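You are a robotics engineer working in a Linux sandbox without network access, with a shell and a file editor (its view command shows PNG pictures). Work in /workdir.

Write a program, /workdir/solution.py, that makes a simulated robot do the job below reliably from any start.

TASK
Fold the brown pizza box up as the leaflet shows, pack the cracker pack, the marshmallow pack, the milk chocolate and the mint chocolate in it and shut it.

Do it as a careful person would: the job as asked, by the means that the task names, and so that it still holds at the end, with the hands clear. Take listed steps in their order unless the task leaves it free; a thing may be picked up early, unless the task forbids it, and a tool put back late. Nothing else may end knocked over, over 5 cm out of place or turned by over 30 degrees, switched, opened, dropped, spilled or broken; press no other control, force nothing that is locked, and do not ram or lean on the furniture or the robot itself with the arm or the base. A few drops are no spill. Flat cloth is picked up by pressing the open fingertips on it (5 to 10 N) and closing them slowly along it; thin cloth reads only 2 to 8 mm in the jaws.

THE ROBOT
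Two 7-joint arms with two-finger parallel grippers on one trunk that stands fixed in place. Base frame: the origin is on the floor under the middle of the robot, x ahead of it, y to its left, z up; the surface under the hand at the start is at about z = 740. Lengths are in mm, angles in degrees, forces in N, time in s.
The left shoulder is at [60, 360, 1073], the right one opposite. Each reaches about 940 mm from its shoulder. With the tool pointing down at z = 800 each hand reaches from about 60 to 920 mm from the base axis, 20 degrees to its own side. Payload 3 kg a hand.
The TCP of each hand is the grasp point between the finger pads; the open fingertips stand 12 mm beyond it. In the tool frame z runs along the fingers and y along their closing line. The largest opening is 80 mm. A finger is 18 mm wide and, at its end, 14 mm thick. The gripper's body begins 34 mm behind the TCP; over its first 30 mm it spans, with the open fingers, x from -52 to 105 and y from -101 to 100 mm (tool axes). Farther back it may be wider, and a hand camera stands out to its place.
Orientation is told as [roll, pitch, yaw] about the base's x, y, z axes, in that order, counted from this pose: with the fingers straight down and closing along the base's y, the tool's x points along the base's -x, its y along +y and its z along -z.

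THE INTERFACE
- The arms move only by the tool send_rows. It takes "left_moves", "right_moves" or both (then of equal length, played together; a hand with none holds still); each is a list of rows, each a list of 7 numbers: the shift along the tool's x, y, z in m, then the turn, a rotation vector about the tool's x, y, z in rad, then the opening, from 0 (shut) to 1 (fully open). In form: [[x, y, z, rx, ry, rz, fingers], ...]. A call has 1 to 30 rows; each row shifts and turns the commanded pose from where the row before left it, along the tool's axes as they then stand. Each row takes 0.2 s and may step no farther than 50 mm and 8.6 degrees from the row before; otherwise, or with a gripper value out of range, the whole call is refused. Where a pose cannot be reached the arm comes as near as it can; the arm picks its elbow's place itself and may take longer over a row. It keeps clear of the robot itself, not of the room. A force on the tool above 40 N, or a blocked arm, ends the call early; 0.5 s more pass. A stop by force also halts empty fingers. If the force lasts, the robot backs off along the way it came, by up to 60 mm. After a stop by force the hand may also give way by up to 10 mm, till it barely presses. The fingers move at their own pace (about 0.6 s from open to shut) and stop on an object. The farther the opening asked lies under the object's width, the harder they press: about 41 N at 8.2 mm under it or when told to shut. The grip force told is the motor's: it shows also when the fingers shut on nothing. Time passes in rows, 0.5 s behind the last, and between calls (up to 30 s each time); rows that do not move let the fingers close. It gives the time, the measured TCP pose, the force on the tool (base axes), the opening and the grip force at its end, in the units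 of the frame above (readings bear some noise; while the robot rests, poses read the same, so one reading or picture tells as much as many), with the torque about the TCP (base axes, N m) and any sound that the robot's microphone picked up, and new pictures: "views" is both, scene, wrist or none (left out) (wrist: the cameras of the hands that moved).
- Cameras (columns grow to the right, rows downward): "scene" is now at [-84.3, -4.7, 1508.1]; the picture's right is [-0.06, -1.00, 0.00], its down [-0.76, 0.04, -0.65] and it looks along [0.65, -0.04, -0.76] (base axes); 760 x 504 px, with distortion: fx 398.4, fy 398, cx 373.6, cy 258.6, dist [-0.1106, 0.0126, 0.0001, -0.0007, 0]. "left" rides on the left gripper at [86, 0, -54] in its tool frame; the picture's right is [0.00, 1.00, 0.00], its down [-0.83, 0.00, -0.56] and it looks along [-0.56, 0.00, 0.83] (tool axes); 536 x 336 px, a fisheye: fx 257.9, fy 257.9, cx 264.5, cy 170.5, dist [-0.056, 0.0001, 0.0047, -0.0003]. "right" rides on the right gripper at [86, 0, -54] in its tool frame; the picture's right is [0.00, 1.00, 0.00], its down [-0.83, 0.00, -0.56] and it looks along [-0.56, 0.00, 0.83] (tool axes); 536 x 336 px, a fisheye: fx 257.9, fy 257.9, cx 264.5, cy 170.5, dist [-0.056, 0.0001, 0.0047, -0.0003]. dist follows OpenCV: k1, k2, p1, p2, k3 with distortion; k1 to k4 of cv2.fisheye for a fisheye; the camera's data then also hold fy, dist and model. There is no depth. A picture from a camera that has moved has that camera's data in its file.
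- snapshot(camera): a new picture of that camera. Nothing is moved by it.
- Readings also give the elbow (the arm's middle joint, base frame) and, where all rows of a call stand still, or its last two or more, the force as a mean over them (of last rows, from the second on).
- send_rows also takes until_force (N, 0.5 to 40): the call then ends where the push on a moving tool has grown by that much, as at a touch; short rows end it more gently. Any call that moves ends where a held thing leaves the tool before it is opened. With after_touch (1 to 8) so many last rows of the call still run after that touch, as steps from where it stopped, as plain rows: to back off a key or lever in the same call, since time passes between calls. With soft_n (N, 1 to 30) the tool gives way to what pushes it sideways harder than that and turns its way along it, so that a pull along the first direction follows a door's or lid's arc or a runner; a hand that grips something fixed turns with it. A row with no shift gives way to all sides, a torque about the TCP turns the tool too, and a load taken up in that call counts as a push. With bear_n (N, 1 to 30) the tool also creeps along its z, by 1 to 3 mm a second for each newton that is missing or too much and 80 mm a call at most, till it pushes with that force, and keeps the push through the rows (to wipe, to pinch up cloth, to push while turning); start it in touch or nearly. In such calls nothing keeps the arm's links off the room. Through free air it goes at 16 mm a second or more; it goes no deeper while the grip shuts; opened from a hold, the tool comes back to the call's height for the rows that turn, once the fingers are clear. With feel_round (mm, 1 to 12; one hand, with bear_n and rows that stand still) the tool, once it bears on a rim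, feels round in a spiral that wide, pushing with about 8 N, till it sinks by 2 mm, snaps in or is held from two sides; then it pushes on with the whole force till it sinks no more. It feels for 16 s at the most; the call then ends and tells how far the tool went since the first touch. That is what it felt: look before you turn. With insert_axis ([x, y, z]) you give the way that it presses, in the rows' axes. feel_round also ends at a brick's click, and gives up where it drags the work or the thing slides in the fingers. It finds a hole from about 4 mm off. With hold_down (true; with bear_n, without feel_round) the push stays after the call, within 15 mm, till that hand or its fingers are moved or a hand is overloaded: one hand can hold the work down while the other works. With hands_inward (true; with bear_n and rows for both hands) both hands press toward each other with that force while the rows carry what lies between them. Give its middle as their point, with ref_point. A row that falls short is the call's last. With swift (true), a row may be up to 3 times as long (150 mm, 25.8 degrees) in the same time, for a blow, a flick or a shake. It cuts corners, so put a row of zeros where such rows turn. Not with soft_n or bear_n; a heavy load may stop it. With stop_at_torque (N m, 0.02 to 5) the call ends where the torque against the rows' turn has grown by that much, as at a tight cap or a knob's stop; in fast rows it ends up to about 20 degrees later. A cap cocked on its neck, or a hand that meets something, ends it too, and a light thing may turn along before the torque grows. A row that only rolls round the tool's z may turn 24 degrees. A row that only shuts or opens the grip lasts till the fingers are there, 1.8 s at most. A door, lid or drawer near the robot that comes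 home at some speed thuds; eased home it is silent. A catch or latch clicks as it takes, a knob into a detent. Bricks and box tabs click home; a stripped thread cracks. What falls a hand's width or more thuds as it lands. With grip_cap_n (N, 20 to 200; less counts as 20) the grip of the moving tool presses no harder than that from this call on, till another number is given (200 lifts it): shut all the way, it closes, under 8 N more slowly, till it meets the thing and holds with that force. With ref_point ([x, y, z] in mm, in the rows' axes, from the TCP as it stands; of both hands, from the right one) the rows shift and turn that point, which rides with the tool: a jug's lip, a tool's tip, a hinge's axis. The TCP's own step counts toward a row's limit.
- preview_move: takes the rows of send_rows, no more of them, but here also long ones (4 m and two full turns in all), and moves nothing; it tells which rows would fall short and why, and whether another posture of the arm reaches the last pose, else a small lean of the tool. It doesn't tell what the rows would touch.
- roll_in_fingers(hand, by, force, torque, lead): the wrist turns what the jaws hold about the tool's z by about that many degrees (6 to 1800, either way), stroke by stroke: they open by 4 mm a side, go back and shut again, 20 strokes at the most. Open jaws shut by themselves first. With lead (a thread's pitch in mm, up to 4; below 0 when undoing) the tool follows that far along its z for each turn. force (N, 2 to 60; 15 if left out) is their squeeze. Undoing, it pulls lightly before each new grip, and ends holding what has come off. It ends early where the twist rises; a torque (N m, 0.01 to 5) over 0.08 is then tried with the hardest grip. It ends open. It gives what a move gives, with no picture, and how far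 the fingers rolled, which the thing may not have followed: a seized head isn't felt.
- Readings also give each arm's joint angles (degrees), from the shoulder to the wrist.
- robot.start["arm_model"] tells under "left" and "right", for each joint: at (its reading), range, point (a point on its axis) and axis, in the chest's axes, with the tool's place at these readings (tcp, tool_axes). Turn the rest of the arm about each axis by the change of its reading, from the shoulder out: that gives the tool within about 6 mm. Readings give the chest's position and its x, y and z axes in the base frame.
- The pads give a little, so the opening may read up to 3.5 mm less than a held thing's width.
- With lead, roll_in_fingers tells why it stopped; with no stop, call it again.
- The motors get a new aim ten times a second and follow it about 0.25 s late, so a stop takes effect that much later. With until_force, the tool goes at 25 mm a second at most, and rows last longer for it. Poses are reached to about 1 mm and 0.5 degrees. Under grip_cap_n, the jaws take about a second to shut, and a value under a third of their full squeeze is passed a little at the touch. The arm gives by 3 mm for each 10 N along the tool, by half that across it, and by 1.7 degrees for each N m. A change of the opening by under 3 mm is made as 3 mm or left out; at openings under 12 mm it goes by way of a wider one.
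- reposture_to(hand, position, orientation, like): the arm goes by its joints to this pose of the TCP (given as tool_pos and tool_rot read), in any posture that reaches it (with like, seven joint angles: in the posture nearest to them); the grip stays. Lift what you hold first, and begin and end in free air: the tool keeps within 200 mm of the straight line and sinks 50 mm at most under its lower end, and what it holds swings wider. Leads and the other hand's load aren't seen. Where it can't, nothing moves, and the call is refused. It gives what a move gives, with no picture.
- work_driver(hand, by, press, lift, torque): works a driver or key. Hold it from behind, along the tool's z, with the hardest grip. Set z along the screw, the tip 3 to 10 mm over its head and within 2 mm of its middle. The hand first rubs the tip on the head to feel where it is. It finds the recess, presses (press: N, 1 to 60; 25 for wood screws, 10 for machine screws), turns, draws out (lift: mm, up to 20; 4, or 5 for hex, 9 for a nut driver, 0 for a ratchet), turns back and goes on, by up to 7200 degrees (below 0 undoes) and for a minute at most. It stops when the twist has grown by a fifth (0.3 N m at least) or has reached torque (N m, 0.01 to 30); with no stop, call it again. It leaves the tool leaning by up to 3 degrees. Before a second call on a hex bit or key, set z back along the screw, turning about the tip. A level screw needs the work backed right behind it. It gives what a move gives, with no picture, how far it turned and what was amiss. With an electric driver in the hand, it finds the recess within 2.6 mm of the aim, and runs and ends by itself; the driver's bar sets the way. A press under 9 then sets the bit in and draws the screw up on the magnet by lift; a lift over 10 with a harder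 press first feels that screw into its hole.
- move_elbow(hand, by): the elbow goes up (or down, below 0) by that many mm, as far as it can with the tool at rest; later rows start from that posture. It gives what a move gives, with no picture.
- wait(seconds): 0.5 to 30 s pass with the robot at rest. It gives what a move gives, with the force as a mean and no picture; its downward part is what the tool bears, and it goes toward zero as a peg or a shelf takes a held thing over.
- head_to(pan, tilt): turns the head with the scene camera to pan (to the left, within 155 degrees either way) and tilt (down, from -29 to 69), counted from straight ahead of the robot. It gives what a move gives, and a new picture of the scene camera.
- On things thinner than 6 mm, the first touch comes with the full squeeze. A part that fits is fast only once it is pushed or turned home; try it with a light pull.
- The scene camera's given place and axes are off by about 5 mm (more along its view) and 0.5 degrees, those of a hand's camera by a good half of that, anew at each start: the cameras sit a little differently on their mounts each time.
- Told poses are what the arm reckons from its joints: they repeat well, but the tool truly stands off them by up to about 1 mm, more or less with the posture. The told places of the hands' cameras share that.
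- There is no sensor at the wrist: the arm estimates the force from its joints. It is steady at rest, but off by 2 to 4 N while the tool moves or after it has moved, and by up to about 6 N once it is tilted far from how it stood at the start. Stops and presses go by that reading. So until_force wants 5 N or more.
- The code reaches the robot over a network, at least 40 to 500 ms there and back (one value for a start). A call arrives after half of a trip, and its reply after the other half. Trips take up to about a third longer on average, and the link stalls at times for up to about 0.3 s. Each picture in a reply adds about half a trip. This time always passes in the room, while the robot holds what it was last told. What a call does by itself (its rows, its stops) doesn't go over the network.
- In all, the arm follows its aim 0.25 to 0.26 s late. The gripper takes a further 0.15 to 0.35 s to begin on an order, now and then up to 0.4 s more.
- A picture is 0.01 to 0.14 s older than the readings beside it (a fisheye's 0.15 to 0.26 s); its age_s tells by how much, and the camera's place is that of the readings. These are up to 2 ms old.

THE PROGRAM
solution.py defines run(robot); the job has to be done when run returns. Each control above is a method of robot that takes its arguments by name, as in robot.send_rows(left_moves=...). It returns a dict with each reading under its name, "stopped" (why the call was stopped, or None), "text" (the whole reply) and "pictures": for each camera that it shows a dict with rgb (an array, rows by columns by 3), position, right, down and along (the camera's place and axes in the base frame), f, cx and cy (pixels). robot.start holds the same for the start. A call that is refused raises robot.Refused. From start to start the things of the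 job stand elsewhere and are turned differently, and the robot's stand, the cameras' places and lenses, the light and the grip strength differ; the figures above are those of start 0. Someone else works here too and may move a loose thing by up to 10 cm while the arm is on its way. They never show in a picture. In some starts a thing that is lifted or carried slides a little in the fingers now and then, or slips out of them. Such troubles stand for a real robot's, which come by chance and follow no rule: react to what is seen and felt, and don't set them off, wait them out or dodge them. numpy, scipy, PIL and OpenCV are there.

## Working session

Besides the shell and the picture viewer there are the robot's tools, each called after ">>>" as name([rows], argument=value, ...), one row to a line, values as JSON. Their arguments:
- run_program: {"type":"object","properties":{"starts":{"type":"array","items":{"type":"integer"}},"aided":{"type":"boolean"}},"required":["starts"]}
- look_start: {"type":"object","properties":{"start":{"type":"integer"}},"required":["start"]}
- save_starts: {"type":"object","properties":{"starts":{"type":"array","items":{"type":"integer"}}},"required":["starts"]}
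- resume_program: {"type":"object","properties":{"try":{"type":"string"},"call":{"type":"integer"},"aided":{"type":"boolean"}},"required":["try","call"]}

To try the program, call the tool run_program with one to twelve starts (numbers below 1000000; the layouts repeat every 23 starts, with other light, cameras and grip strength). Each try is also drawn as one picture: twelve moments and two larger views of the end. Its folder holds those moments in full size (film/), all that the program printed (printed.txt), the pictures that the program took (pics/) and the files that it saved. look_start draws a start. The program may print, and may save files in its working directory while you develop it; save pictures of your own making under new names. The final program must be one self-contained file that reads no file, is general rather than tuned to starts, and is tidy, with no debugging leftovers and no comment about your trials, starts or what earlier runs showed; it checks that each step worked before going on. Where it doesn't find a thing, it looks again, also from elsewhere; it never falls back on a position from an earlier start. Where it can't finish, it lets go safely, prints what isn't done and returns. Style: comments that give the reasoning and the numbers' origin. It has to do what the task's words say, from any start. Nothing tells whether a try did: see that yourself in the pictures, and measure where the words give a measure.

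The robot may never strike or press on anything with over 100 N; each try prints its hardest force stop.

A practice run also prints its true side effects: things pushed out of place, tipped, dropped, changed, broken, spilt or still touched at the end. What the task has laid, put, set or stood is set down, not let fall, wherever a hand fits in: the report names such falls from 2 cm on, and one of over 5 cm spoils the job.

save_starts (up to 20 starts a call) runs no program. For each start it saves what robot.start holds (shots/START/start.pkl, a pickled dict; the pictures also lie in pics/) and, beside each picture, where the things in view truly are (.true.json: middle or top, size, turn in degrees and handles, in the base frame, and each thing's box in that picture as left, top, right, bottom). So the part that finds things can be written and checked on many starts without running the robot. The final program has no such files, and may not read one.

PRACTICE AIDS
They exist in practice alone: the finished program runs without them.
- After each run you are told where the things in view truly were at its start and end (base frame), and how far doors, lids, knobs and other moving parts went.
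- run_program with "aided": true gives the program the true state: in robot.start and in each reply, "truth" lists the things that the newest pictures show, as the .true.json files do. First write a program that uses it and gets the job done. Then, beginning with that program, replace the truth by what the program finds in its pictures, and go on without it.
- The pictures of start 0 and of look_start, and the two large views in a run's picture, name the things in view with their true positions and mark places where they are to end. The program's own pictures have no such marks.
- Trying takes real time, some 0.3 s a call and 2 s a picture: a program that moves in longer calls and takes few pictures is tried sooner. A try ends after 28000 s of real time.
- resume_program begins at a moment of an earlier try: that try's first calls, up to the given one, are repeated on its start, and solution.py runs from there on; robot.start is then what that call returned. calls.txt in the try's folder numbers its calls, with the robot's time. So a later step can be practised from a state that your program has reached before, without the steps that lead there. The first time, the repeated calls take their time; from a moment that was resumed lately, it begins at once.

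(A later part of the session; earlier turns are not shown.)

```bash
cd /workdir; sed -n 331,660p dev/p4.py
```

```text
                if x < edge - (15 if pair else 26):
                    break
                go((x, z), step=0.8)
            if push() - idle < wanted - 7:
                raise Trouble('the fingers missed the edge')
            return x, push() - idle

        def on_rim(angle, along):
            return hinge + along * cos(angle) + HALF * sin(angle), HALF + along * sin(angle) - HALF * cos(angle)

        level = dict.fromkeys(outward, 0)
        go((edge + 4.5, 60))
        level = self.feel_table({hand: at(hand, edge + 4.5, 0) for hand in outward})
        go((edge + 3.5, 0.5), step=1.5)
        idle = push()
        x, _ = squeeze(edge + 0.5, 0.5, 9)
        go((x, 8), step=1.5)
        x, force = squeeze(x, 8, 24)                # the creases give at about 19 N
        first = math.degrees(math.asin(7.4 / width))
        stiffness = force / (hinge + width * cos(first) - x)

        def on_arc(angle):
            """Aims so far past the edge that the arms' give leaves a push along the rim, which keeps the finger
            from slipping, and one across it, which bends the crease."""
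            along, across = np.interp(angle, (first, 30), (force, 17)), np.interp(angle, (first, 20), (force * sin(first), 4.5))
            return (hinge + width * cos(angle) - (along * cos(angle) + across * sin(angle)) / stiffness,
                    0.6 + width * sin(angle) - (along * sin(angle) - across * cos(angle)) / 3.3)

        def behind(angle):
            """Up to the upright the finger's side pushes the rim's edge; beyond it, its corner pushes the face."""
            if angle < 90:
                return (*on_rim(angle, width) - vec(0, 11.5), 0)
            return (*on_rim(angle, width - np.interp(angle, (90, 140), (11.5, 7.5))), min(0.4 * (angle - 90), 20) if pair else -3)

        go(*map(on_arc, [*np.arange(first + 2, 35, 2), *np.arange(36, 56, 2.5)]))
        go(*[(*on_rim(angle, width) + vec(2, -1.5), 0) for angle in range(52, 21, -6)])
        go((edge + 5.5, 16, 0), step=6)
        go((edge + 3.5, behind(22)[1], 0), step=6)
        go(*map(behind, range(22, peak + 1, 4)))
        self.arms.wait(hold)                        # a crease takes more set while it is held
        go(*map(behind, np.arange(peak - 2, 0.45 * peak, -8)), (behind(0.45 * peak)[0] + 8, 90, 0))

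    def fold_sides(self):
        # At 142 degrees the ears meet the flat front and back walls.
        self.raise_rims({'left': -X, 'right': X}, SIDE_Y * Y, FLOOR_X, WALL, 142, 5)
        self.folds.update({'left side': 81, 'right side': 81})
        self.look()

    def turn_ears(self, ends):
        """Pinches two ears across from each other and turns them in; each hand holds the box for the other.
        ends: -1 for a front ear, 1 for a back one."""
        def at(hand, angle, opening, z=31):
            way = vec(-SIDE[hand] * sin(angle), ends[hand] * cos(angle), 0)
            return hand_at(vec(SIDE[hand] * FLOOR_X, ends[hand] * 81, z) + 42 * way, -Z, -way, opening)

        def clear(hand, x, y):
            return hand_at((SIDE[hand] * x, ends[hand] * y, 90), -Z, SIDE[hand] * X, 34)

        self.go_together(HANDS, clear, (135, 75))
        self.go_together(HANDS, at, (0, 34, 80))
        self.go_together(HANDS, at, (0, 34), step=12)
        self.go_together(HANDS, at, (0, 0), rows=2)
        self.check_pinch(HANDS)
        for hand in HANDS:
            self.go(hand, at(hand, 0, 0), *[at(hand, angle, 0) for angle in np.linspace(0, 148, 20)[1:]])
        self.arms.wait(3)
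        self.go_together(HANDS, at, *[(angle, 0) for angle in range(140, 99, -8)])
        self.go_together(HANDS, at, (100, 26), rows=2)
        self.go_together(HANDS, at, (100, 26, 85))
        self.go_together(HANDS, clear, (125, 75))

    def check_pinch(self, hands, low=1.2, high=4.5):
        """One layer of card reads about 2.5 mm in the jaws."""
        if not all(low < self.arms.opening(hand) < high for hand in hands):
            raise Trouble('the jaws did not shut on the card')

    def fold_ears(self):
        for left in (-1, 1):
            self.turn_ears({'left': left, 'right': -left})
            self.folds.update({hand + (' front ear' if end < 0 else ' back ear'): 86
                               for hand, end in (('left', left), ('right', -left))})
        self.look()

    def hold_down(self):
        """The right hand presses on the lid with about 20 N, leaning out of the left hand's way."""
        def at(z):
            return hand_at((0, 215, z + FINGER_X * sin(35)), -Z * cos(35) - X * sin(35), X, 80)
        self.go('right', at(90), at(12))
        self.go('right', at(-4), step=4)

    def lift_front(self):
        """From beyond the table's edge, the left hand pushes on the free end of the front wall's strip and swings
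        it up about the crease at the floor."""
        def at(y, z, lean=0):
            return corner_at(vec(0, y, z), -Y, lean)

        def on_arc(angle, push):
            return at(-FLOOR_Y - 98 * cos(angle) + push, 99 * sin(angle) - 5, -np.clip(0.55 * (angle - 55), 0, 25))

        self.go('left', at(TIP_Y - 10, 90), at(TIP_Y - 10, 20))
        self.go('left', at(TIP_Y - 10, -8), step=8)
        self.go('left', at(TIP_Y + 4, -8), step=2)
        self.go('left', at(TIP_Y + 7, 18), step=3)
        self.go('left', *[on_arc(angle, 5 if angle < 62 else 7) for angle in range(18, 100, 3)])
        self.arms.wait(3)
        self.go('left', *[on_arc(angle, -2) for angle in range(95, 44, -6)], at(-170, 110))

    def crease_top(self):
        """Pinches the inner wall and bends the strip at the first of its two close creases.  Left to itself the
        second one takes all the bend, and the tabs then miss their slots.  A push along the wall keeps it straight."""
        def at(front, top, inner, push=0, opening=0, along=22):
            ways = [vec(0, -cos(angle), sin(angle)) for angle in np.cumsum((front, top, inner))]
            return hand_at(vec(0, -FLOOR_Y, HALF) + vec(WALL - push, 7, along) @ ways, -ways[2], -X, opening)

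        def through(*keys):
            self.go('left', *[at(*point) for a, b in zip(keys, keys[1:]) for point in np.linspace(a, b, 6)[1:]])

        self.go('left', at(55, 2, 1, 0, 60, 75))
        self.go('left', at(55, 2, 1, 0, 60), step=12)
        self.go('left', at(55, 2, 1), rows=2)
        self.check_pinch(['left'])
        through((55, 2, 1, 0), (82, 6, 4, 2), (82, 14, 8, 5), (80, 32, 8, 5), (62, 55, 8, 4), (40, 88, 4, 3))
        self.arms.wait(3)
        through((40, 88, 4, 3), (48, 54, 0, 0))
        self.go('left', at(48, 54, 0, 0, 30), rows=2)
        self.go('left', at(48, 42, 0, 0, 30, 65), step=15)

    def roll_in(self):
        """The open left hand rolls the inner wall over the ears with its inner finger, while its outer finger backs
        the front wall; then the jaws shut on both.  Leaning inward, the inner pad lifts the tabs over the floor."""
        def at(inner, outer, z, lean=0):
            return hand_at((0, (inner + outer) / 2, z), -Z * cos(lean) - Y * sin(lean), -X, inner - outer)

        self.go('left', at(-149, -189, 125), at(-149, -189, 80), at(-90, -130, 80))
        # Each point keeps the front wall under 90 degrees, where it would jam on the ears.
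        for point in ((-78, -118, 74), (-66, -106, 54), (-60, -100, 47), (-56, -90, 42), (-55, -88, 30), (-56, -88, 18),
                      (-57, -90, 18, 8), (-57, -90, 10, 8), (-66, -89, 10, 8), (-72, -89, 10, 8), (-77, -88, 10, 8),
                      (-82, -83, 10, 8), (-77, -88, 10, 4), (-75, -90, 10, 4), (-72, -93, 10)):
            self.go('left', at(*point), step=3, rows=4)
        self.go('left', at(-45, -120, 12), rows=2)
        self.go('left', at(-25, -105, 100))

    def press_tabs(self):
        """Presses the wall's top down with about 25 N; the tabs click into their slots."""
        def at(z):
            return hand_at((0, -80.5, z), -Z, -X)
        self.go('left', at(100), at(56))
        self.go('left', at(42), step=2)
        self.go('left', at(100))

    def fold_front(self):
        self.hold_down()
        self.lift_front()
        self.crease_top()
        self.roll_in()
        self.rise(['right'], 110)
        self.press_tabs()
        self.folds.update({'front': 90, 'top': 86, 'inner': 94, 'left side': 89, 'right side': 89,
                           'left front ear': 90, 'right front ear': 90})
        self.look()

    def fold_wings(self):
        # They have to rest at 83 degrees or more to go inside the sides by themselves.
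        self.raise_rims({'left': -X, 'right': X}, WING_Y * Y, LID_X, RIM, 160, 3)
        self.folds.update({'left wing': 88, 'right wing': 88})
        self.look()

    def clamp(self, x=0, z=10, lean=0):
        """The left hand takes the front wall, which is 9 mm thick.  Gives its pose."""
        pose = front_clamp(x, z, lean)
        self.go('left', drawn_back(pose, 90), drawn_back(pose, 60))
        self.go('left', pose, step=15)
        self.go('left', pose._replace(opening=0), rows=2)
        self.check_pinch(['left'], 7, 12)
        return pose

    def drag(self, pose, goal):
        self.arms.move({'left': [frame.pose(pose._replace(opening=0)) for frame in between_frames(self.box, goal, 10)[1:]]})
        self.box = goal

    def fold_flap(self):
        """The flap gets only half a crease: the lid has no catch but the flap's spring against the front wall."""
        self.go('right', corner_at(vec(60, 230, 200), X))
        pose = self.clamp()
        self.drag(pose, self.places[1])
        self.go('right', corner_at(vec(0, 300, 130), Y, -6, -1))
        self.raise_rims({'right': Y}, 0 * X, FLAP_Y, RIM, 94, 2)
        self.folds['flap'] = 50
        self.go('right', corner_at(vec(100, 220, 180), Y, -6, -1))
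        self.drag(pose, self.places[2])
        self.go('left', pose, rows=2)
        self.look()

    # ---- Packing ----

    def put_in(self, name):
        x, y, yaw, level = PLACES[name]
        for _ in range(6):
            grasp = self.grasp_for(name)[1]
            if not (grasp and grasp.plain):
                self.shift(name, self.box_blocks())
                continue
            grasp = self.pick(name)
            # A pack is the same either way round; the hand goes in with its camera to the left or the front.
            held = grasp.pose._replace(opening=0)
            goal = raised(self.box.moved(x, y, yaw).pose(held._replace(R=DOWN)), level)
            try:
                self.arms.move({'left': [raised(self.packs[name].pose(held), 57)]}, 12)
                self.arms.move({'left': [raised(goal, 57 - level)]}, 25)
                self.arms.move({'left': [raised(goal, 26)]}, 12)
                self.arms.lower('left', goal, 10)
            except Slip:
                self.release('left', grasp.width)
                continue
            self.release('left', grasp.width)
            del self.packs[name]
            return
        raise Trouble('could not pack the ' + name)

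    def pack(self):
        for name in PLACES:
            self.put_in(name)
        self.look()

    # ---- Shutting ----

    def raise_back(self):
        """Pinches the flap and pulls the lid up by it, so that the back wall's crease bends and not the lid's."""
        def pinch(back, flap, opening=0, along=18):
            slope = back + flap
            return hand_at(on_flap(back, 0, flap, along), -vec(0, cos(slope), sin(slope)), X, opening)

        def above(y, z, opening):
            return hand_at((0, y, z), -Z, X, opening)

        def through(*keys):
            self.go('right', *[pinch(*point) for a, b in zip(keys, keys[1:]) for point in np.linspace(a, b, 12)[1:]])

        self.go('right', above(FLAP_Y + 13, 80, 34))
        self.go('right', above(FLAP_Y + 13, 16, 34), step=15)
        self.go('right', above(FLAP_Y, 20, 34), step=4)
        self.go('right', above(FLAP_Y, 20, 0))
        self.check_pinch(['right'])
        through((0, 90), (35, 52), (92, 47))
        self.arms.wait(2)
        through((92, 47), (34, 52))
        self.go('right', pinch(34, 52, 80), rows=2)
        self.go('right', pinch(34, 52, 80, -5), step=8)

    def lower_lid(self):
        """The right hand's rear finger pushes the lid over, while the left hand holds the light box by a corner."""
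        def behind(back, lid, along):
            if back + lid >= 90:
                return rear_finger_at(on_lid(back, lid, along, -HALF))
            return rear_finger_at(on_lid(back, lid, LID + HALF, -HALF) - np.interp(back + lid, (45, 75), (5, 13.5)) * Z)

        def press(z, out=0):
            across = -X * cos(51) - Z * sin(51)
            return hand_at(vec(-73.5 - out, -87, z) - FINGER_X * across, X * sin(51) - Z * cos(51), across)

        def through(*keys):
            self.go('right', *[behind(*point) for a, b in zip(keys, keys[1:]) for point in np.linspace(a, b, 12)])

        self.go('left', press(70), press(58))
        self.go('left', press(45), step=3)
        through((33, 0, 147), (80, 8, 147), (90, 17, 146), (91, 47, 148))
        self.go('left', press(60), press(70, 50))
        self.go('right', *[behind(*point) for point in np.linspace((91, 47, 148), (90, 58, 145), 5)[1:]])

    def tuck_flap(self):
        """The right hand straddles the lid's end: its rear finger presses the lid down while its front finger bends
        the flap inside the front wall.  The left hand stands behind the back wall against that push."""
        def straddle(gape, flap, along=28, more=0):
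            front = on_flap(86, 94 - gape, flap, along, -HALF)
            rear = min((on_lid(86, 94 - gape, d, -HALF) for d in range(50, 150)),
                       key=lambda point: abs(np.linalg.norm(point - front) - 80))
            _, y, z = rear - front
            return rear_finger_at(rear + more * Y, math.degrees(math.atan2(z, y)))

        def on_top(gape, along=100):
            return rear_finger_at(on_lid(86, 94 - gape, along, -HALF))

        self.go('left', backstop(-170, 110, 110), backstop(-60, 110, 90), backstop(-25, 100, 32))
        self.go('left', backstop(-25, 87.5, 32), step=4)
        self.go('right', straddle(30, 44), step=6)
        keys = (30, 44, 28, 0), (21, 80, 28, 3), (18, 98, 28, 5), (13, 98, 28, 5), (9.5, 92, 22, 4)
        self.go('right', *[straddle(*point) for a, b in zip(keys, keys[1:]) for point in np.linspace(a, b, 8)[1:]])
        self.go('right', on_top(9.5), step=4)
        self.go('right', on_top(-2), step=2)
        self.arms.move({'right': [self.box.pose(on_top(30))], 'left': [self.box.pose(backstop(-25, 110, 40))]}, 6)
        self.arms.move({'right': [self.box.pose(on_top(60, 140))], 'left': [self.box.pose(backstop(-120, 120, 100))]})

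    def shut(self):
        pose = self.clamp(-35, 35, 45)
        self.raise_back()
        self.go('left', pose, rows=2)
        self.go('left', drawn_back(pose, 50))
        self.lower_lid()
        self.tuck_flap()
        self.folds.update({'back': 87, 'lid': 93, 'flap': 86})
        self.look()


def run(robot):
    job = Job(robot)
    steps = [('finding the things', job.survey), ('setting out the blank', job.set_out),
             ('folding the sides', job.fold_sides), ('folding the ears', job.fold_ears),
             ('folding the front wall', job.fold_front), ('folding the wings', job.fold_wings),
             ('folding the flap', job.fold_flap), ('packing', job.pack), ('shutting the lid', job.shut)]
    try:
        while steps:
            steps[0][1]()
            del steps[0]
        print('The box is folded, packed and shut.')
    except (Trouble, robot.Refused) as trouble:
        print(f'Stopped: {trouble}.  Not done: {", ".join(name for name, _ in steps)}.')
    try:
        job.let_go()
        job.stand_aside(*HANDS)
    except (Trouble, robot.Refused) as trouble:
        print(f'The hands could not be drawn back: {trouble}.')
```

```bash
cd /workdir; cat dev/dryjob.py; cat dev/vt.py
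```

```text
"""dry run of the real program's motions, perception replaced by truth"""
import sys; sys.path.insert(0,'/workdir/dev')
import dry
exec(open('/workdir/dev/vt.py').read())
for f in ('p2','p3','p4'): exec(open(f'/workdir/dev/{f}.py').read())
import pickle; T=pickle.load(open('/workdir/dev/tables.pkl','rb'))
VERB='-v' in sys.argv; NOMOVE='-n' in sys.argv
def sim(n):
    R=dry.Dry(n); R.head_to=lambda **k: None; out=[]
    class J(Job):
        def view(s,c): return None
        def locate(s): pass
        def see_packs(s,h): return list(s.packs)
        def find_packs(s,*a): pass
        def check_pinch(s,*a): pass
        def feel_table(s,p): return dict.fromkeys(p,0.3)
        def survey(s):
            s.stand_aside(*HANDS); s.box=tframe(n); s.table=Frame(*T[n]); s.places=plan_places(s.table); t=truth(n)
            s.packs={k:Frame(*t[k]['centre'][:2],740,t[k]['yaw']) for k in PACKS}
        def pick(s,name):
            g=s.grasp_for(name)[1]
            if g: s.arms.opening=lambda h: g.width+0.5
            g=Job.pick(s,name); s.g=g; return g
        def shift(s,name,k):
            a=s.packs[name]; c=s.grasp_for(name)[0]; Job.shift(s,name,k); b=s.packs[name]
            out.append(f"{name[:3]}/{s.g.hand[0]}{c:.0f}>({b.origin[0]:.0f},{b.origin[1]:.0f})")
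    j=J(R)
    def force(h):
        p=j.box.into(j.arms.aim[h].p+12*j.arms.aim[h].R[:,2]); 
        if p[1]>290: return j.box.axes@Y*1.8*max(0,341-p[1])
        return j.box.axes@X*SIDE[h]*3*max(0,(135.5 if p[1]<100 else 123.5)-abs(p[0]))
    j.arms.force=force
    def wrapm(name):
        f=getattr(j,name)
        def w(*a,**k):
            rep('>'+name); r=f(*a,**k); rep(name); return r
        setattr(j,name,w)
    def rep(tag):
        if VERB and R.gap[0]<999: R.report(tag); return
        if R.gap[0]<22 or R.err>1.5 or R.marg[0]<3: out.append(f"[{tag} g{R.gap[0]:.0f} e{R.err:.0f} {R.marg[0]:.0f}{R.marg[1]}]")
        R.reset()
    for m in 'look shift carry raise_rims turn_ears hold_down lift_front crease_top roll_in press_tabs clamp drag put_in raise_back lower_lid tuck_flap'.split(): wrapm(m)
    if NOMOVE: R.A['left'].ik=R.A['right'].ik=lambda p,R_,q,*a,**k:(q,0); R.check=lambda:None; R.reset(); R.marg=(999,'')
    try:
        for st in (j.survey,j.set_out)+(() if NOMOVE else (j.fold_sides,j.fold_ears,j.fold_front,j.fold_wings,j.fold_flap,j.pack,j.shut)): st()
    except Trouble as e: out.append('TROUBLE '+str(e))
    print(n,f't{R.t:.0f}',*out,flush=True); return j
if __name__=='__main__':
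    for n in [int(a) for a in sys.argv[1:] if a[0]!='-'] or range(23): sim(n)
import sys,glob,json,time; sys.path.insert(0,'/workdir/dev')
for f in ('p0','p1','p1b'): exec(open(f'/workdir/dev/{f}.py').read())
np.set_printoptions(precision=2,suppress=True,linewidth=170)
def loadpic(path):
    d=json.load(open(path.replace('.png','.json'))); d['rgb']=cv2.imread(path)[:,:,::-1].copy(); return d
def V_(path,mount=None): return View(path.split('_')[-1][:-4],loadpic(path),np.zeros(6) if mount is None else mount)
def truth(n): return {t['name']:t for c in ('scene','left','right') for t in json.load(open(f'/workdir/shots/{n%23}/pics/000_{c}.true.json'))['things']}
def tframe(n):
    t=truth(n); b=t['brown pizza box']
    piv = {'front wall': (0, -84), 'back wall': (0, 84), 'left side': (-79, 2), 'right side': (79, 2),'lid':(0,133),'lid flap':(0,292),'wall top': (0, -132), 'inner wall': (0, -139)}
    P=[(complex(*v),complex(*t['brown pizza box '+k]['pivot'][:2])) for k,v in piv.items() if 'brown pizza box '+k in t]+[(0,complex(*b['centre'][:2]))]
    a,q=np.array(P).T; r=np.sum((q-q.mean())*np.conj(a-a.mean())); r/=abs(r); o=q.mean()-r*a.mean()
    return Frame(o.real,o.imag,740,np.degrees(np.angle(r)))
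def err(f,t): return np.r_[t.into(f.origin)[:2],wrap(f.yaw-t.yaw)]
def overlay(v,frame,folds,sc=2,reach=2.5):
    im=cv2.resize(np.ascontiguousarray(v.picture['rgb'][:,:,::-1]),None,fx=sc,fy=sc,interpolation=cv2.INTER_CUBIC)
    w,s,n=visible_marks(frame.into(v.eye),fold_up(folds)); e=find_edges(v,frame,folds,reach)
    for k,(u,vv) in zip(w,v.project(frame.out(s))): cv2.circle(im,(int(round((u+.5)*sc-.5)),int(round((vv+.5)*sc-.5))),1,(0,255,0) if k in e['which'] else (0,0,255),-1)
    return im
```

```bash
cd /workdir; (time python3 dev/dryjob.py -n 0 1 2 3 4 5 6 7 8 9 10 11 > /tmp/d1.txt 2>&1) 2>&1 | grep real & (python3 dev/dryjob.py -n 12 13 14 15 16 17 18 19 20 21 22 > /tmp/d2.txt 2>&1); wait; cat /tmp/d1.txt /tmp/d2.txt
```

```text
real	1m53.016s
0 t111 mar/l0>(604,174) min/l0>(692,238) cra/l1>(812,222)
1 t121 mar/l0>(668,78) mil/r2>(764,78) cra/l14>(812,214)
2 t141 mil/l0>(604,158) mar/l0>(788,142) cra/r1>(708,-42) cra/l0>(796,254)
3 t103 mar/l1>(812,246) cra/r3>(692,206)
4 t119 mar/l3>(812,222) cra/l7>(780,334) mil/r5>(732,126)
5 t98 mar/l0>(772,94) cra/r5>(620,174)
6 t114 mil/l0>(532,174) min/l0>(764,118) mar/l0>(588,278)
7 t118 cra/l0>(796,158) mar/r2>(652,142) mil/l3>(700,230)
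8 t92 min/l1>(796,166) mar/l0>(740,270)
9 t160 mil/l0>(636,70) mar/r3>(780,70) cra/r5>(748,198) min/l2>(676,118) mil/l2>(628,62)
10 t90 mil/l0>(604,94) cra/l5>(812,222)
11 t172 min/r1>(604,70) mil/r3>(764,110) mar/l3>(804,214) cra/l7>(684,102) cra/l2>(692,150)
12 t118 mar/l0>(756,150) min/l0>(556,150) cra/r3>(644,254)
13 t95 mar/l0>(788,134) cra/l4>(780,246)
14 t93 mil/l1>(724,158) cra/l16>(820,286)
15 t90 min/l0>(708,126) cra/l2>(796,150)
16 t110 cra/l0>(764,134) mil/l0>(588,198) mar/l9>(812,262)
17 t86 mil/l0>(604,86) cra/l0>(756,118)
18 t121 mar/l1>(772,102) cra/r6>(700,-58) cra/l0>(820,278)
19 t145 mil/l1>(684,190) mar/l16>(812,222) cra/r9>(732,-2) cra/l0>(820,334)
20 t123 mar/l0>(740,174) mil/r1>(564,142) cra/l9>(820,278)
21 t174 mar/l1>(780,102) mil/r1>(716,54) mil/l0>(772,190) cra/r8>(684,-82) cra/l0>(828,270)
22 t92 min/l0>(644,70) cra/r4>(772,118)
```

```bash
cd /workdir; cat dev/dry.py; cat dev/kin.py; grep -n "def ears" -A28 dev/lib1.py dev/lib2.py | head -60
```

```text
"""kinematic stand-in for the robot: min-norm IK, reports arm-arm gap, reach and joint margins"""
import sys, os, pickle; sys.path.insert(0,'/workdir/dev')
from kin import *
R0_ = np.diag([-1.0, 1.0, -1.0])
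class Dry:
    class Refused(Exception): pass
    dry = True
    def __init__(s, n=17, q=None):
        st = pickle.load(open(f'/workdir/shots/{n}/start.pkl', 'rb')); s.st = st
        s.A = {h: Arm(h, st) for h in ('left', 'right')}; s.q = {h: np.array((q or {}).get(h, st[h + '_joint angles']), float) for h in s.A}
        s.cmd = {h: s.A[h].fk(s.q[h])[:2] for h in s.A}; s.g = {h: 1 for h in s.A}; s.t = 0; s.reset()
        s.start = dict(st); s.start.update(s.reply())
    def reset(s): s.gap = (999, 0, 0, None); s.err = 0; s.marg = (999, '')
    def reply(s):
        r = dict(time_s=s.t, stopped=None, text='', pictures={})
        for h in s.A:
            p, R = s.cmd[h]
            r.update({h + '_tool_pos': list(p), h + '_tool_rot': list(Rot.from_matrix(R @ R0_.T).as_euler('xyz', degrees=True)), h + '_contact_force': [0, 0, 0], h + '_moment': [0, 0, 0], h + '_opening': s.g[h] * 80, h + '_grip_force': 0, h + '_joint angles': list(s.q[h])})
        return r
    def check(s):
        g = gap(*[s.A[h].balls(s.q[h], s.g[h] * 80) for h in s.A])
        if g[0] < s.gap[0]: s.gap = (g[0], int(g[1]), int(g[2]), [np.round(s.cmd[h][0]).astype(int).tolist() for h in s.A])
        for h in s.A:
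            m = np.minimum(s.q[h] - s.A[h].lim[:, 0], s.A[h].lim[:, 1] - s.q[h])
            if m.min() < s.marg[0]: s.marg = (m.min(), h[0] + str(m.argmin() + 1))
    def send_rows(s, left_moves=None, right_moves=None, **kw):
        mv = {h: m for h, m in (('left', left_moves), ('right', right_moves)) if m}
        for k in range(len(next(iter(mv.values())))):
            for h, m in mv.items():
                p, R = s.cmd[h]; row = np.array(m[k]); p = p + R @ row[:3] * 1000; R = R @ Rot.from_rotvec(row[3:6]).as_matrix()
                assert np.linalg.norm(row[:3]) <= 0.0501 and np.linalg.norm(row[3:6]) <= math.radians(8.6), row
                s.cmd[h] = (p, R); s.g[h] = row[6]; s.q[h], e = s.A[h].ik(p, R, s.q[h], it=8); s.err = max(s.err, e)
            s.t += 0.2; s.check()
        s.t += 0.9; return s.reply()
    def reposture_to(s, hand, position, orientation, like):
        p, R = np.array(position), Rot.from_euler('xyz', orientation, degrees=True).as_matrix() @ R0_
        like = np.array(like, float); q0 = s.q[hand]; q, e = s.A[hand].ik(p, R, like, like, 60); s.err = max(s.err, e); s.cmd[hand] = (p, R)
        for k in np.linspace(0, 1, 10): s.q[hand] = q0 + (q - q0) * k; s.check()
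        s.t += 3; return s.reply()
    def wait(s, seconds): s.t += seconds; return s.reply()
    def snapshot(s, camera): r = s.reply(); r['pictures'] = {camera: None}; return r
    def report(s, tag):
        print(f'{str(tag):14.14s} t{s.t:4.0f} gap {s.gap[0]:4.0f} {s.gap[1:]} err {s.err:.0f} lim {s.marg[0]:.0f}{s.marg[1]}', *[np.round(s.q[h]).astype(int).tolist() for h in s.A]); s.reset()
import pickle, numpy as np, math
from scipy.spatial.transform import Rotation as Rot
ST = pickle.load(open('/workdir/shots/17/start.pkl', 'rb'))
def rod(a, t):
    K = np.array([[0, -a[2], a[1]], [a[2], 0, -a[0]], [-a[1], a[0], 0]]); return np.eye(3) + math.sin(t) * K + (1 - math.cos(t)) * K @ K
class Arm:
    def __init__(s, h, st=ST):
        m = st['arm_model'][h]; s.h = h; s.q0 = np.array(m['at']); s.lim = np.array(m['range']); o = np.array(st['chest position'])
        s.P = np.array(m['point']) + o; s.A = np.array(m['axis']); s.A /= np.linalg.norm(s.A, axis=1)[:, None]
        s.t = np.array(m['tcp']) + o; s.T = np.array(m['tool_axes']).T
    def fk(s, q):
        R, p = np.eye(3), np.zeros(3); P = []; A = []
        for i in range(7):
            P.append(R @ s.P[i] + p); A.append(R @ s.A[i])
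            Q = rod(s.A[i], math.radians(q[i] - s.q0[i])); p = p + R @ (s.P[i] - Q @ s.P[i]); R = R @ Q
        return R @ s.t + p, R @ s.T, np.array(P), np.array(A)
    def jac(s, q):
        t, T, P, A = s.fk(q); return t, T, np.vstack([np.cross(A, t - P).T / 300, A.T])
    def ik(s, p, R, q, like=None, it=30):
        q = np.array(q, float)
        for k in range(it):
            t, T, J = s.jac(q); e = np.r_[(p - t) / 300, Rot.from_matrix(R @ T.T).as_rotvec()]
            Ji = J.T @ np.linalg.inv(J @ J.T + 1e-4 * np.eye(6)); d = Ji @ e
            if like is not None and k < it - 5: d += 0.5 * (np.eye(7) - Ji @ J) @ np.radians(like - q)
            d *= min(1, 0.3 / (abs(d).max() + 1e-9)); q = np.clip(q + np.degrees(d), *s.lim.T)
            if like is None and abs(e).max() < 2e-4: break
        return q, np.linalg.norm(e[:3]) * 300
    def balls(s, q, g=30):
        t, T, P, A = s.fk(q); B = []
        for y in (-75, -40, 0, 40, 75):
            for z in (-60, -78): B.append((*(t + T @ [0, y, z]), 31))
        B += [(*(t + T @ [x, 0, z]), r) for x, z, r in ((-35, -65, 20), (85, -62, 22), (60, -85, 20), (0, -125, 46), (0, -170, 48), (0, -215, 50), (0, -240, 48))]
        B += [(*(t + T @ [0, k * (g / 2 + 10), z]), 14) for k in (-1, 1) for z in (0, -20)]
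        w, el = P[5], P[3]; u = (el - w) / np.linalg.norm(el - w); n = A[5] * (-1 if s.h == 'left' else 1)
        f = A[4] * np.sign(A[4] @ u)
        B += [(*w, 52), (*(w + n * 50), 52), (*(w + n * 75 + f * 30), 45), (*(w + n * 85 + f * 90), 38), (*(w + n * 65 + f * 150), 42), (*(w + n * 20 + f * 210), 58), (*(w + f * 280), 60), (*(w + f * 350), 60), (*el, 75)]
        return np.array(B)
def gap(a, b):
    D = np.linalg.norm(a[:, None, :3] - b[None, :, :3], axis=2) - a[:, None, 3] - b[None, :, 3]
    i, j = np.unravel_index(D.argmin(), D.shape); return D[i, j], i, j
if __name__ == '__main__':
    import sys, re, glob
    L, R = Arm('left'), Arm('right'); prev = None
    for l in open(glob.glob(f'/workdir/runs/{sys.argv[1]}*/joints.txt')[0]):
        v = list(map(int, re.findall(r'-?\d+', l))); ql, qr = np.array(v[4:11]), np.array(v[14:21])
        if prev is not None and abs(np.r_[ql, qr] - prev).max() < 4: continue
        out = ''
        if prev is not None:
            for A, q0, q1 in ((L, prev[:7], ql), (R, prev[7:], qr)):
                a, b = A.fk(q0), A.fk(q1); rv = Rot.from_matrix(a[1].T @ b[1]).as_rotvec(); q = q0
                for k in np.linspace(0, 1, 15)[1:]: q, _ = A.ik(a[0] + (b[0] - a[0]) * k, a[1] @ Rot.from_rotvec(rv * k).as_matrix(), q)
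                out += f' {q1} pred-err {np.round(q - q1).astype(int)[:3]}'
        prev = np.r_[ql, qr]
        print(v[0], np.round(gap(L.balls(ql), R.balls(qr))), out)
dev/lib1.py:62:    def ears(s, ends):
dev/lib1.py-63-        def at(h, a, g, z=31, r=42):
dev/lib1.py-64-            k, e = SIDE[h], ends[h]; d = V(-k * sn(a), e * cs(a), 0)
dev/lib1.py-65-            return s.pose(V(k * 79, e * 81, z) + r * d, -Z, -d, g)
dev/lib1.py-66-        both = lambda *a, **k: s.to({h: at(h, *a) for h in HH}, **k)
dev/lib1.py-67-        s.to({h: s.pose(V(SIDE[h] * 125, ends[h] * 40, 85), -Z, X * SIDE[h], 34) for h in HH})
dev/lib1.py-68-        both(0, 34, 80); both(0, 34, 31, step=12); both(0, 0, n=2)
dev/lib1.py-69-        for h in HH:
dev/lib1.py-70-            s.path({h: [at(h, a, 0) for a in np.linspace(0, 148, 20)[1:]]})
dev/lib1.py-71-        s.wait(3)
dev/lib1.py-72-        s.path({h: [at(h, a, 0) for a in np.linspace(148, 100, 7)[1:]] for h in HH})
dev/lib1.py-73-        both(100, 26, n=2); both(100, 26, 85); s.rep('rest', 'left', 'right')
dev/lib1.py-74-        s.to({h: s.pose(V(SIDE[h] * 125, ends[h] * 75, 90), -Z, X * SIDE[h], 34) for h in HH})
dev/lib1.py-75-    def ready(s, h, pose, like):
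dev/lib1.py-76-        b = s.b; b.note(s.r.reposture_to(hand=h, position=list(map(float, pose[0])), orientation=list(map(float, R2rpy(pose[1]))), like=like)); b.sync(h)
dev/lib1.py-77-    def hold(s, h, x, y, lean=30, press=7):
dev/lib1.py-78-        at = lambda z: s.corner(V(x, y, z), X * SIDE[h], -lean, 80) if lean < 0 else s.pose(V(x, y, z + 9 * sn(lean)), -Z * cs(lean) - X * SIDE[h] * sn(lean), X * SIDE[h], 80)
dev/lib1.py-79-        s.path({h: [at(90), at(12)]}); s.to({h: at(3 - press)}, step=4)
dev/lib1.py-80-        return at
dev/lib1.py-81-    def carry(s, c, yaw, y=25):
dev/lib1.py-82-        at = lambda h, x, z: s.corner(V(SIDE[h] * x, y, z), X * SIDE[h], -3)
dev/lib1.py-83-        both = lambda *a, **k: s.to({h: at(h, *a) for h in HH}, **k)
dev/lib1.py-84-        both(133, 60); both(133, 8); both(133, 1, step=2); both(124, 1, step=1.5); both(124, 6, step=2); s.rep('lift', 'left')
dev/lib1.py-85-        c0, y0 = s.c, s.yaw; P = {h: [] for h in HH}; n = int(max(np.linalg.norm(V(*c, 740) - c0) / 10, abs(yaw - y0) / 3)) + 1
dev/lib1.py-86-        for k in np.linspace(0, 1, n + 1)[1:]:
dev/lib1.py-87-            s.c = c0 + (V(*c, 740) - c0) * k; s.yaw = y0 + (yaw - y0) * k; s.B = rot(Z, s.yaw)
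dev/lib1.py-88-            for h in HH: P[h].append(at(h, 124, 6))
dev/lib1.py-89-        s.path(P); s.rep('carried', 'left')
dev/lib1.py-90-        both(124, 1, step=2); both(133, 1, step=3); both(133, 60)
```

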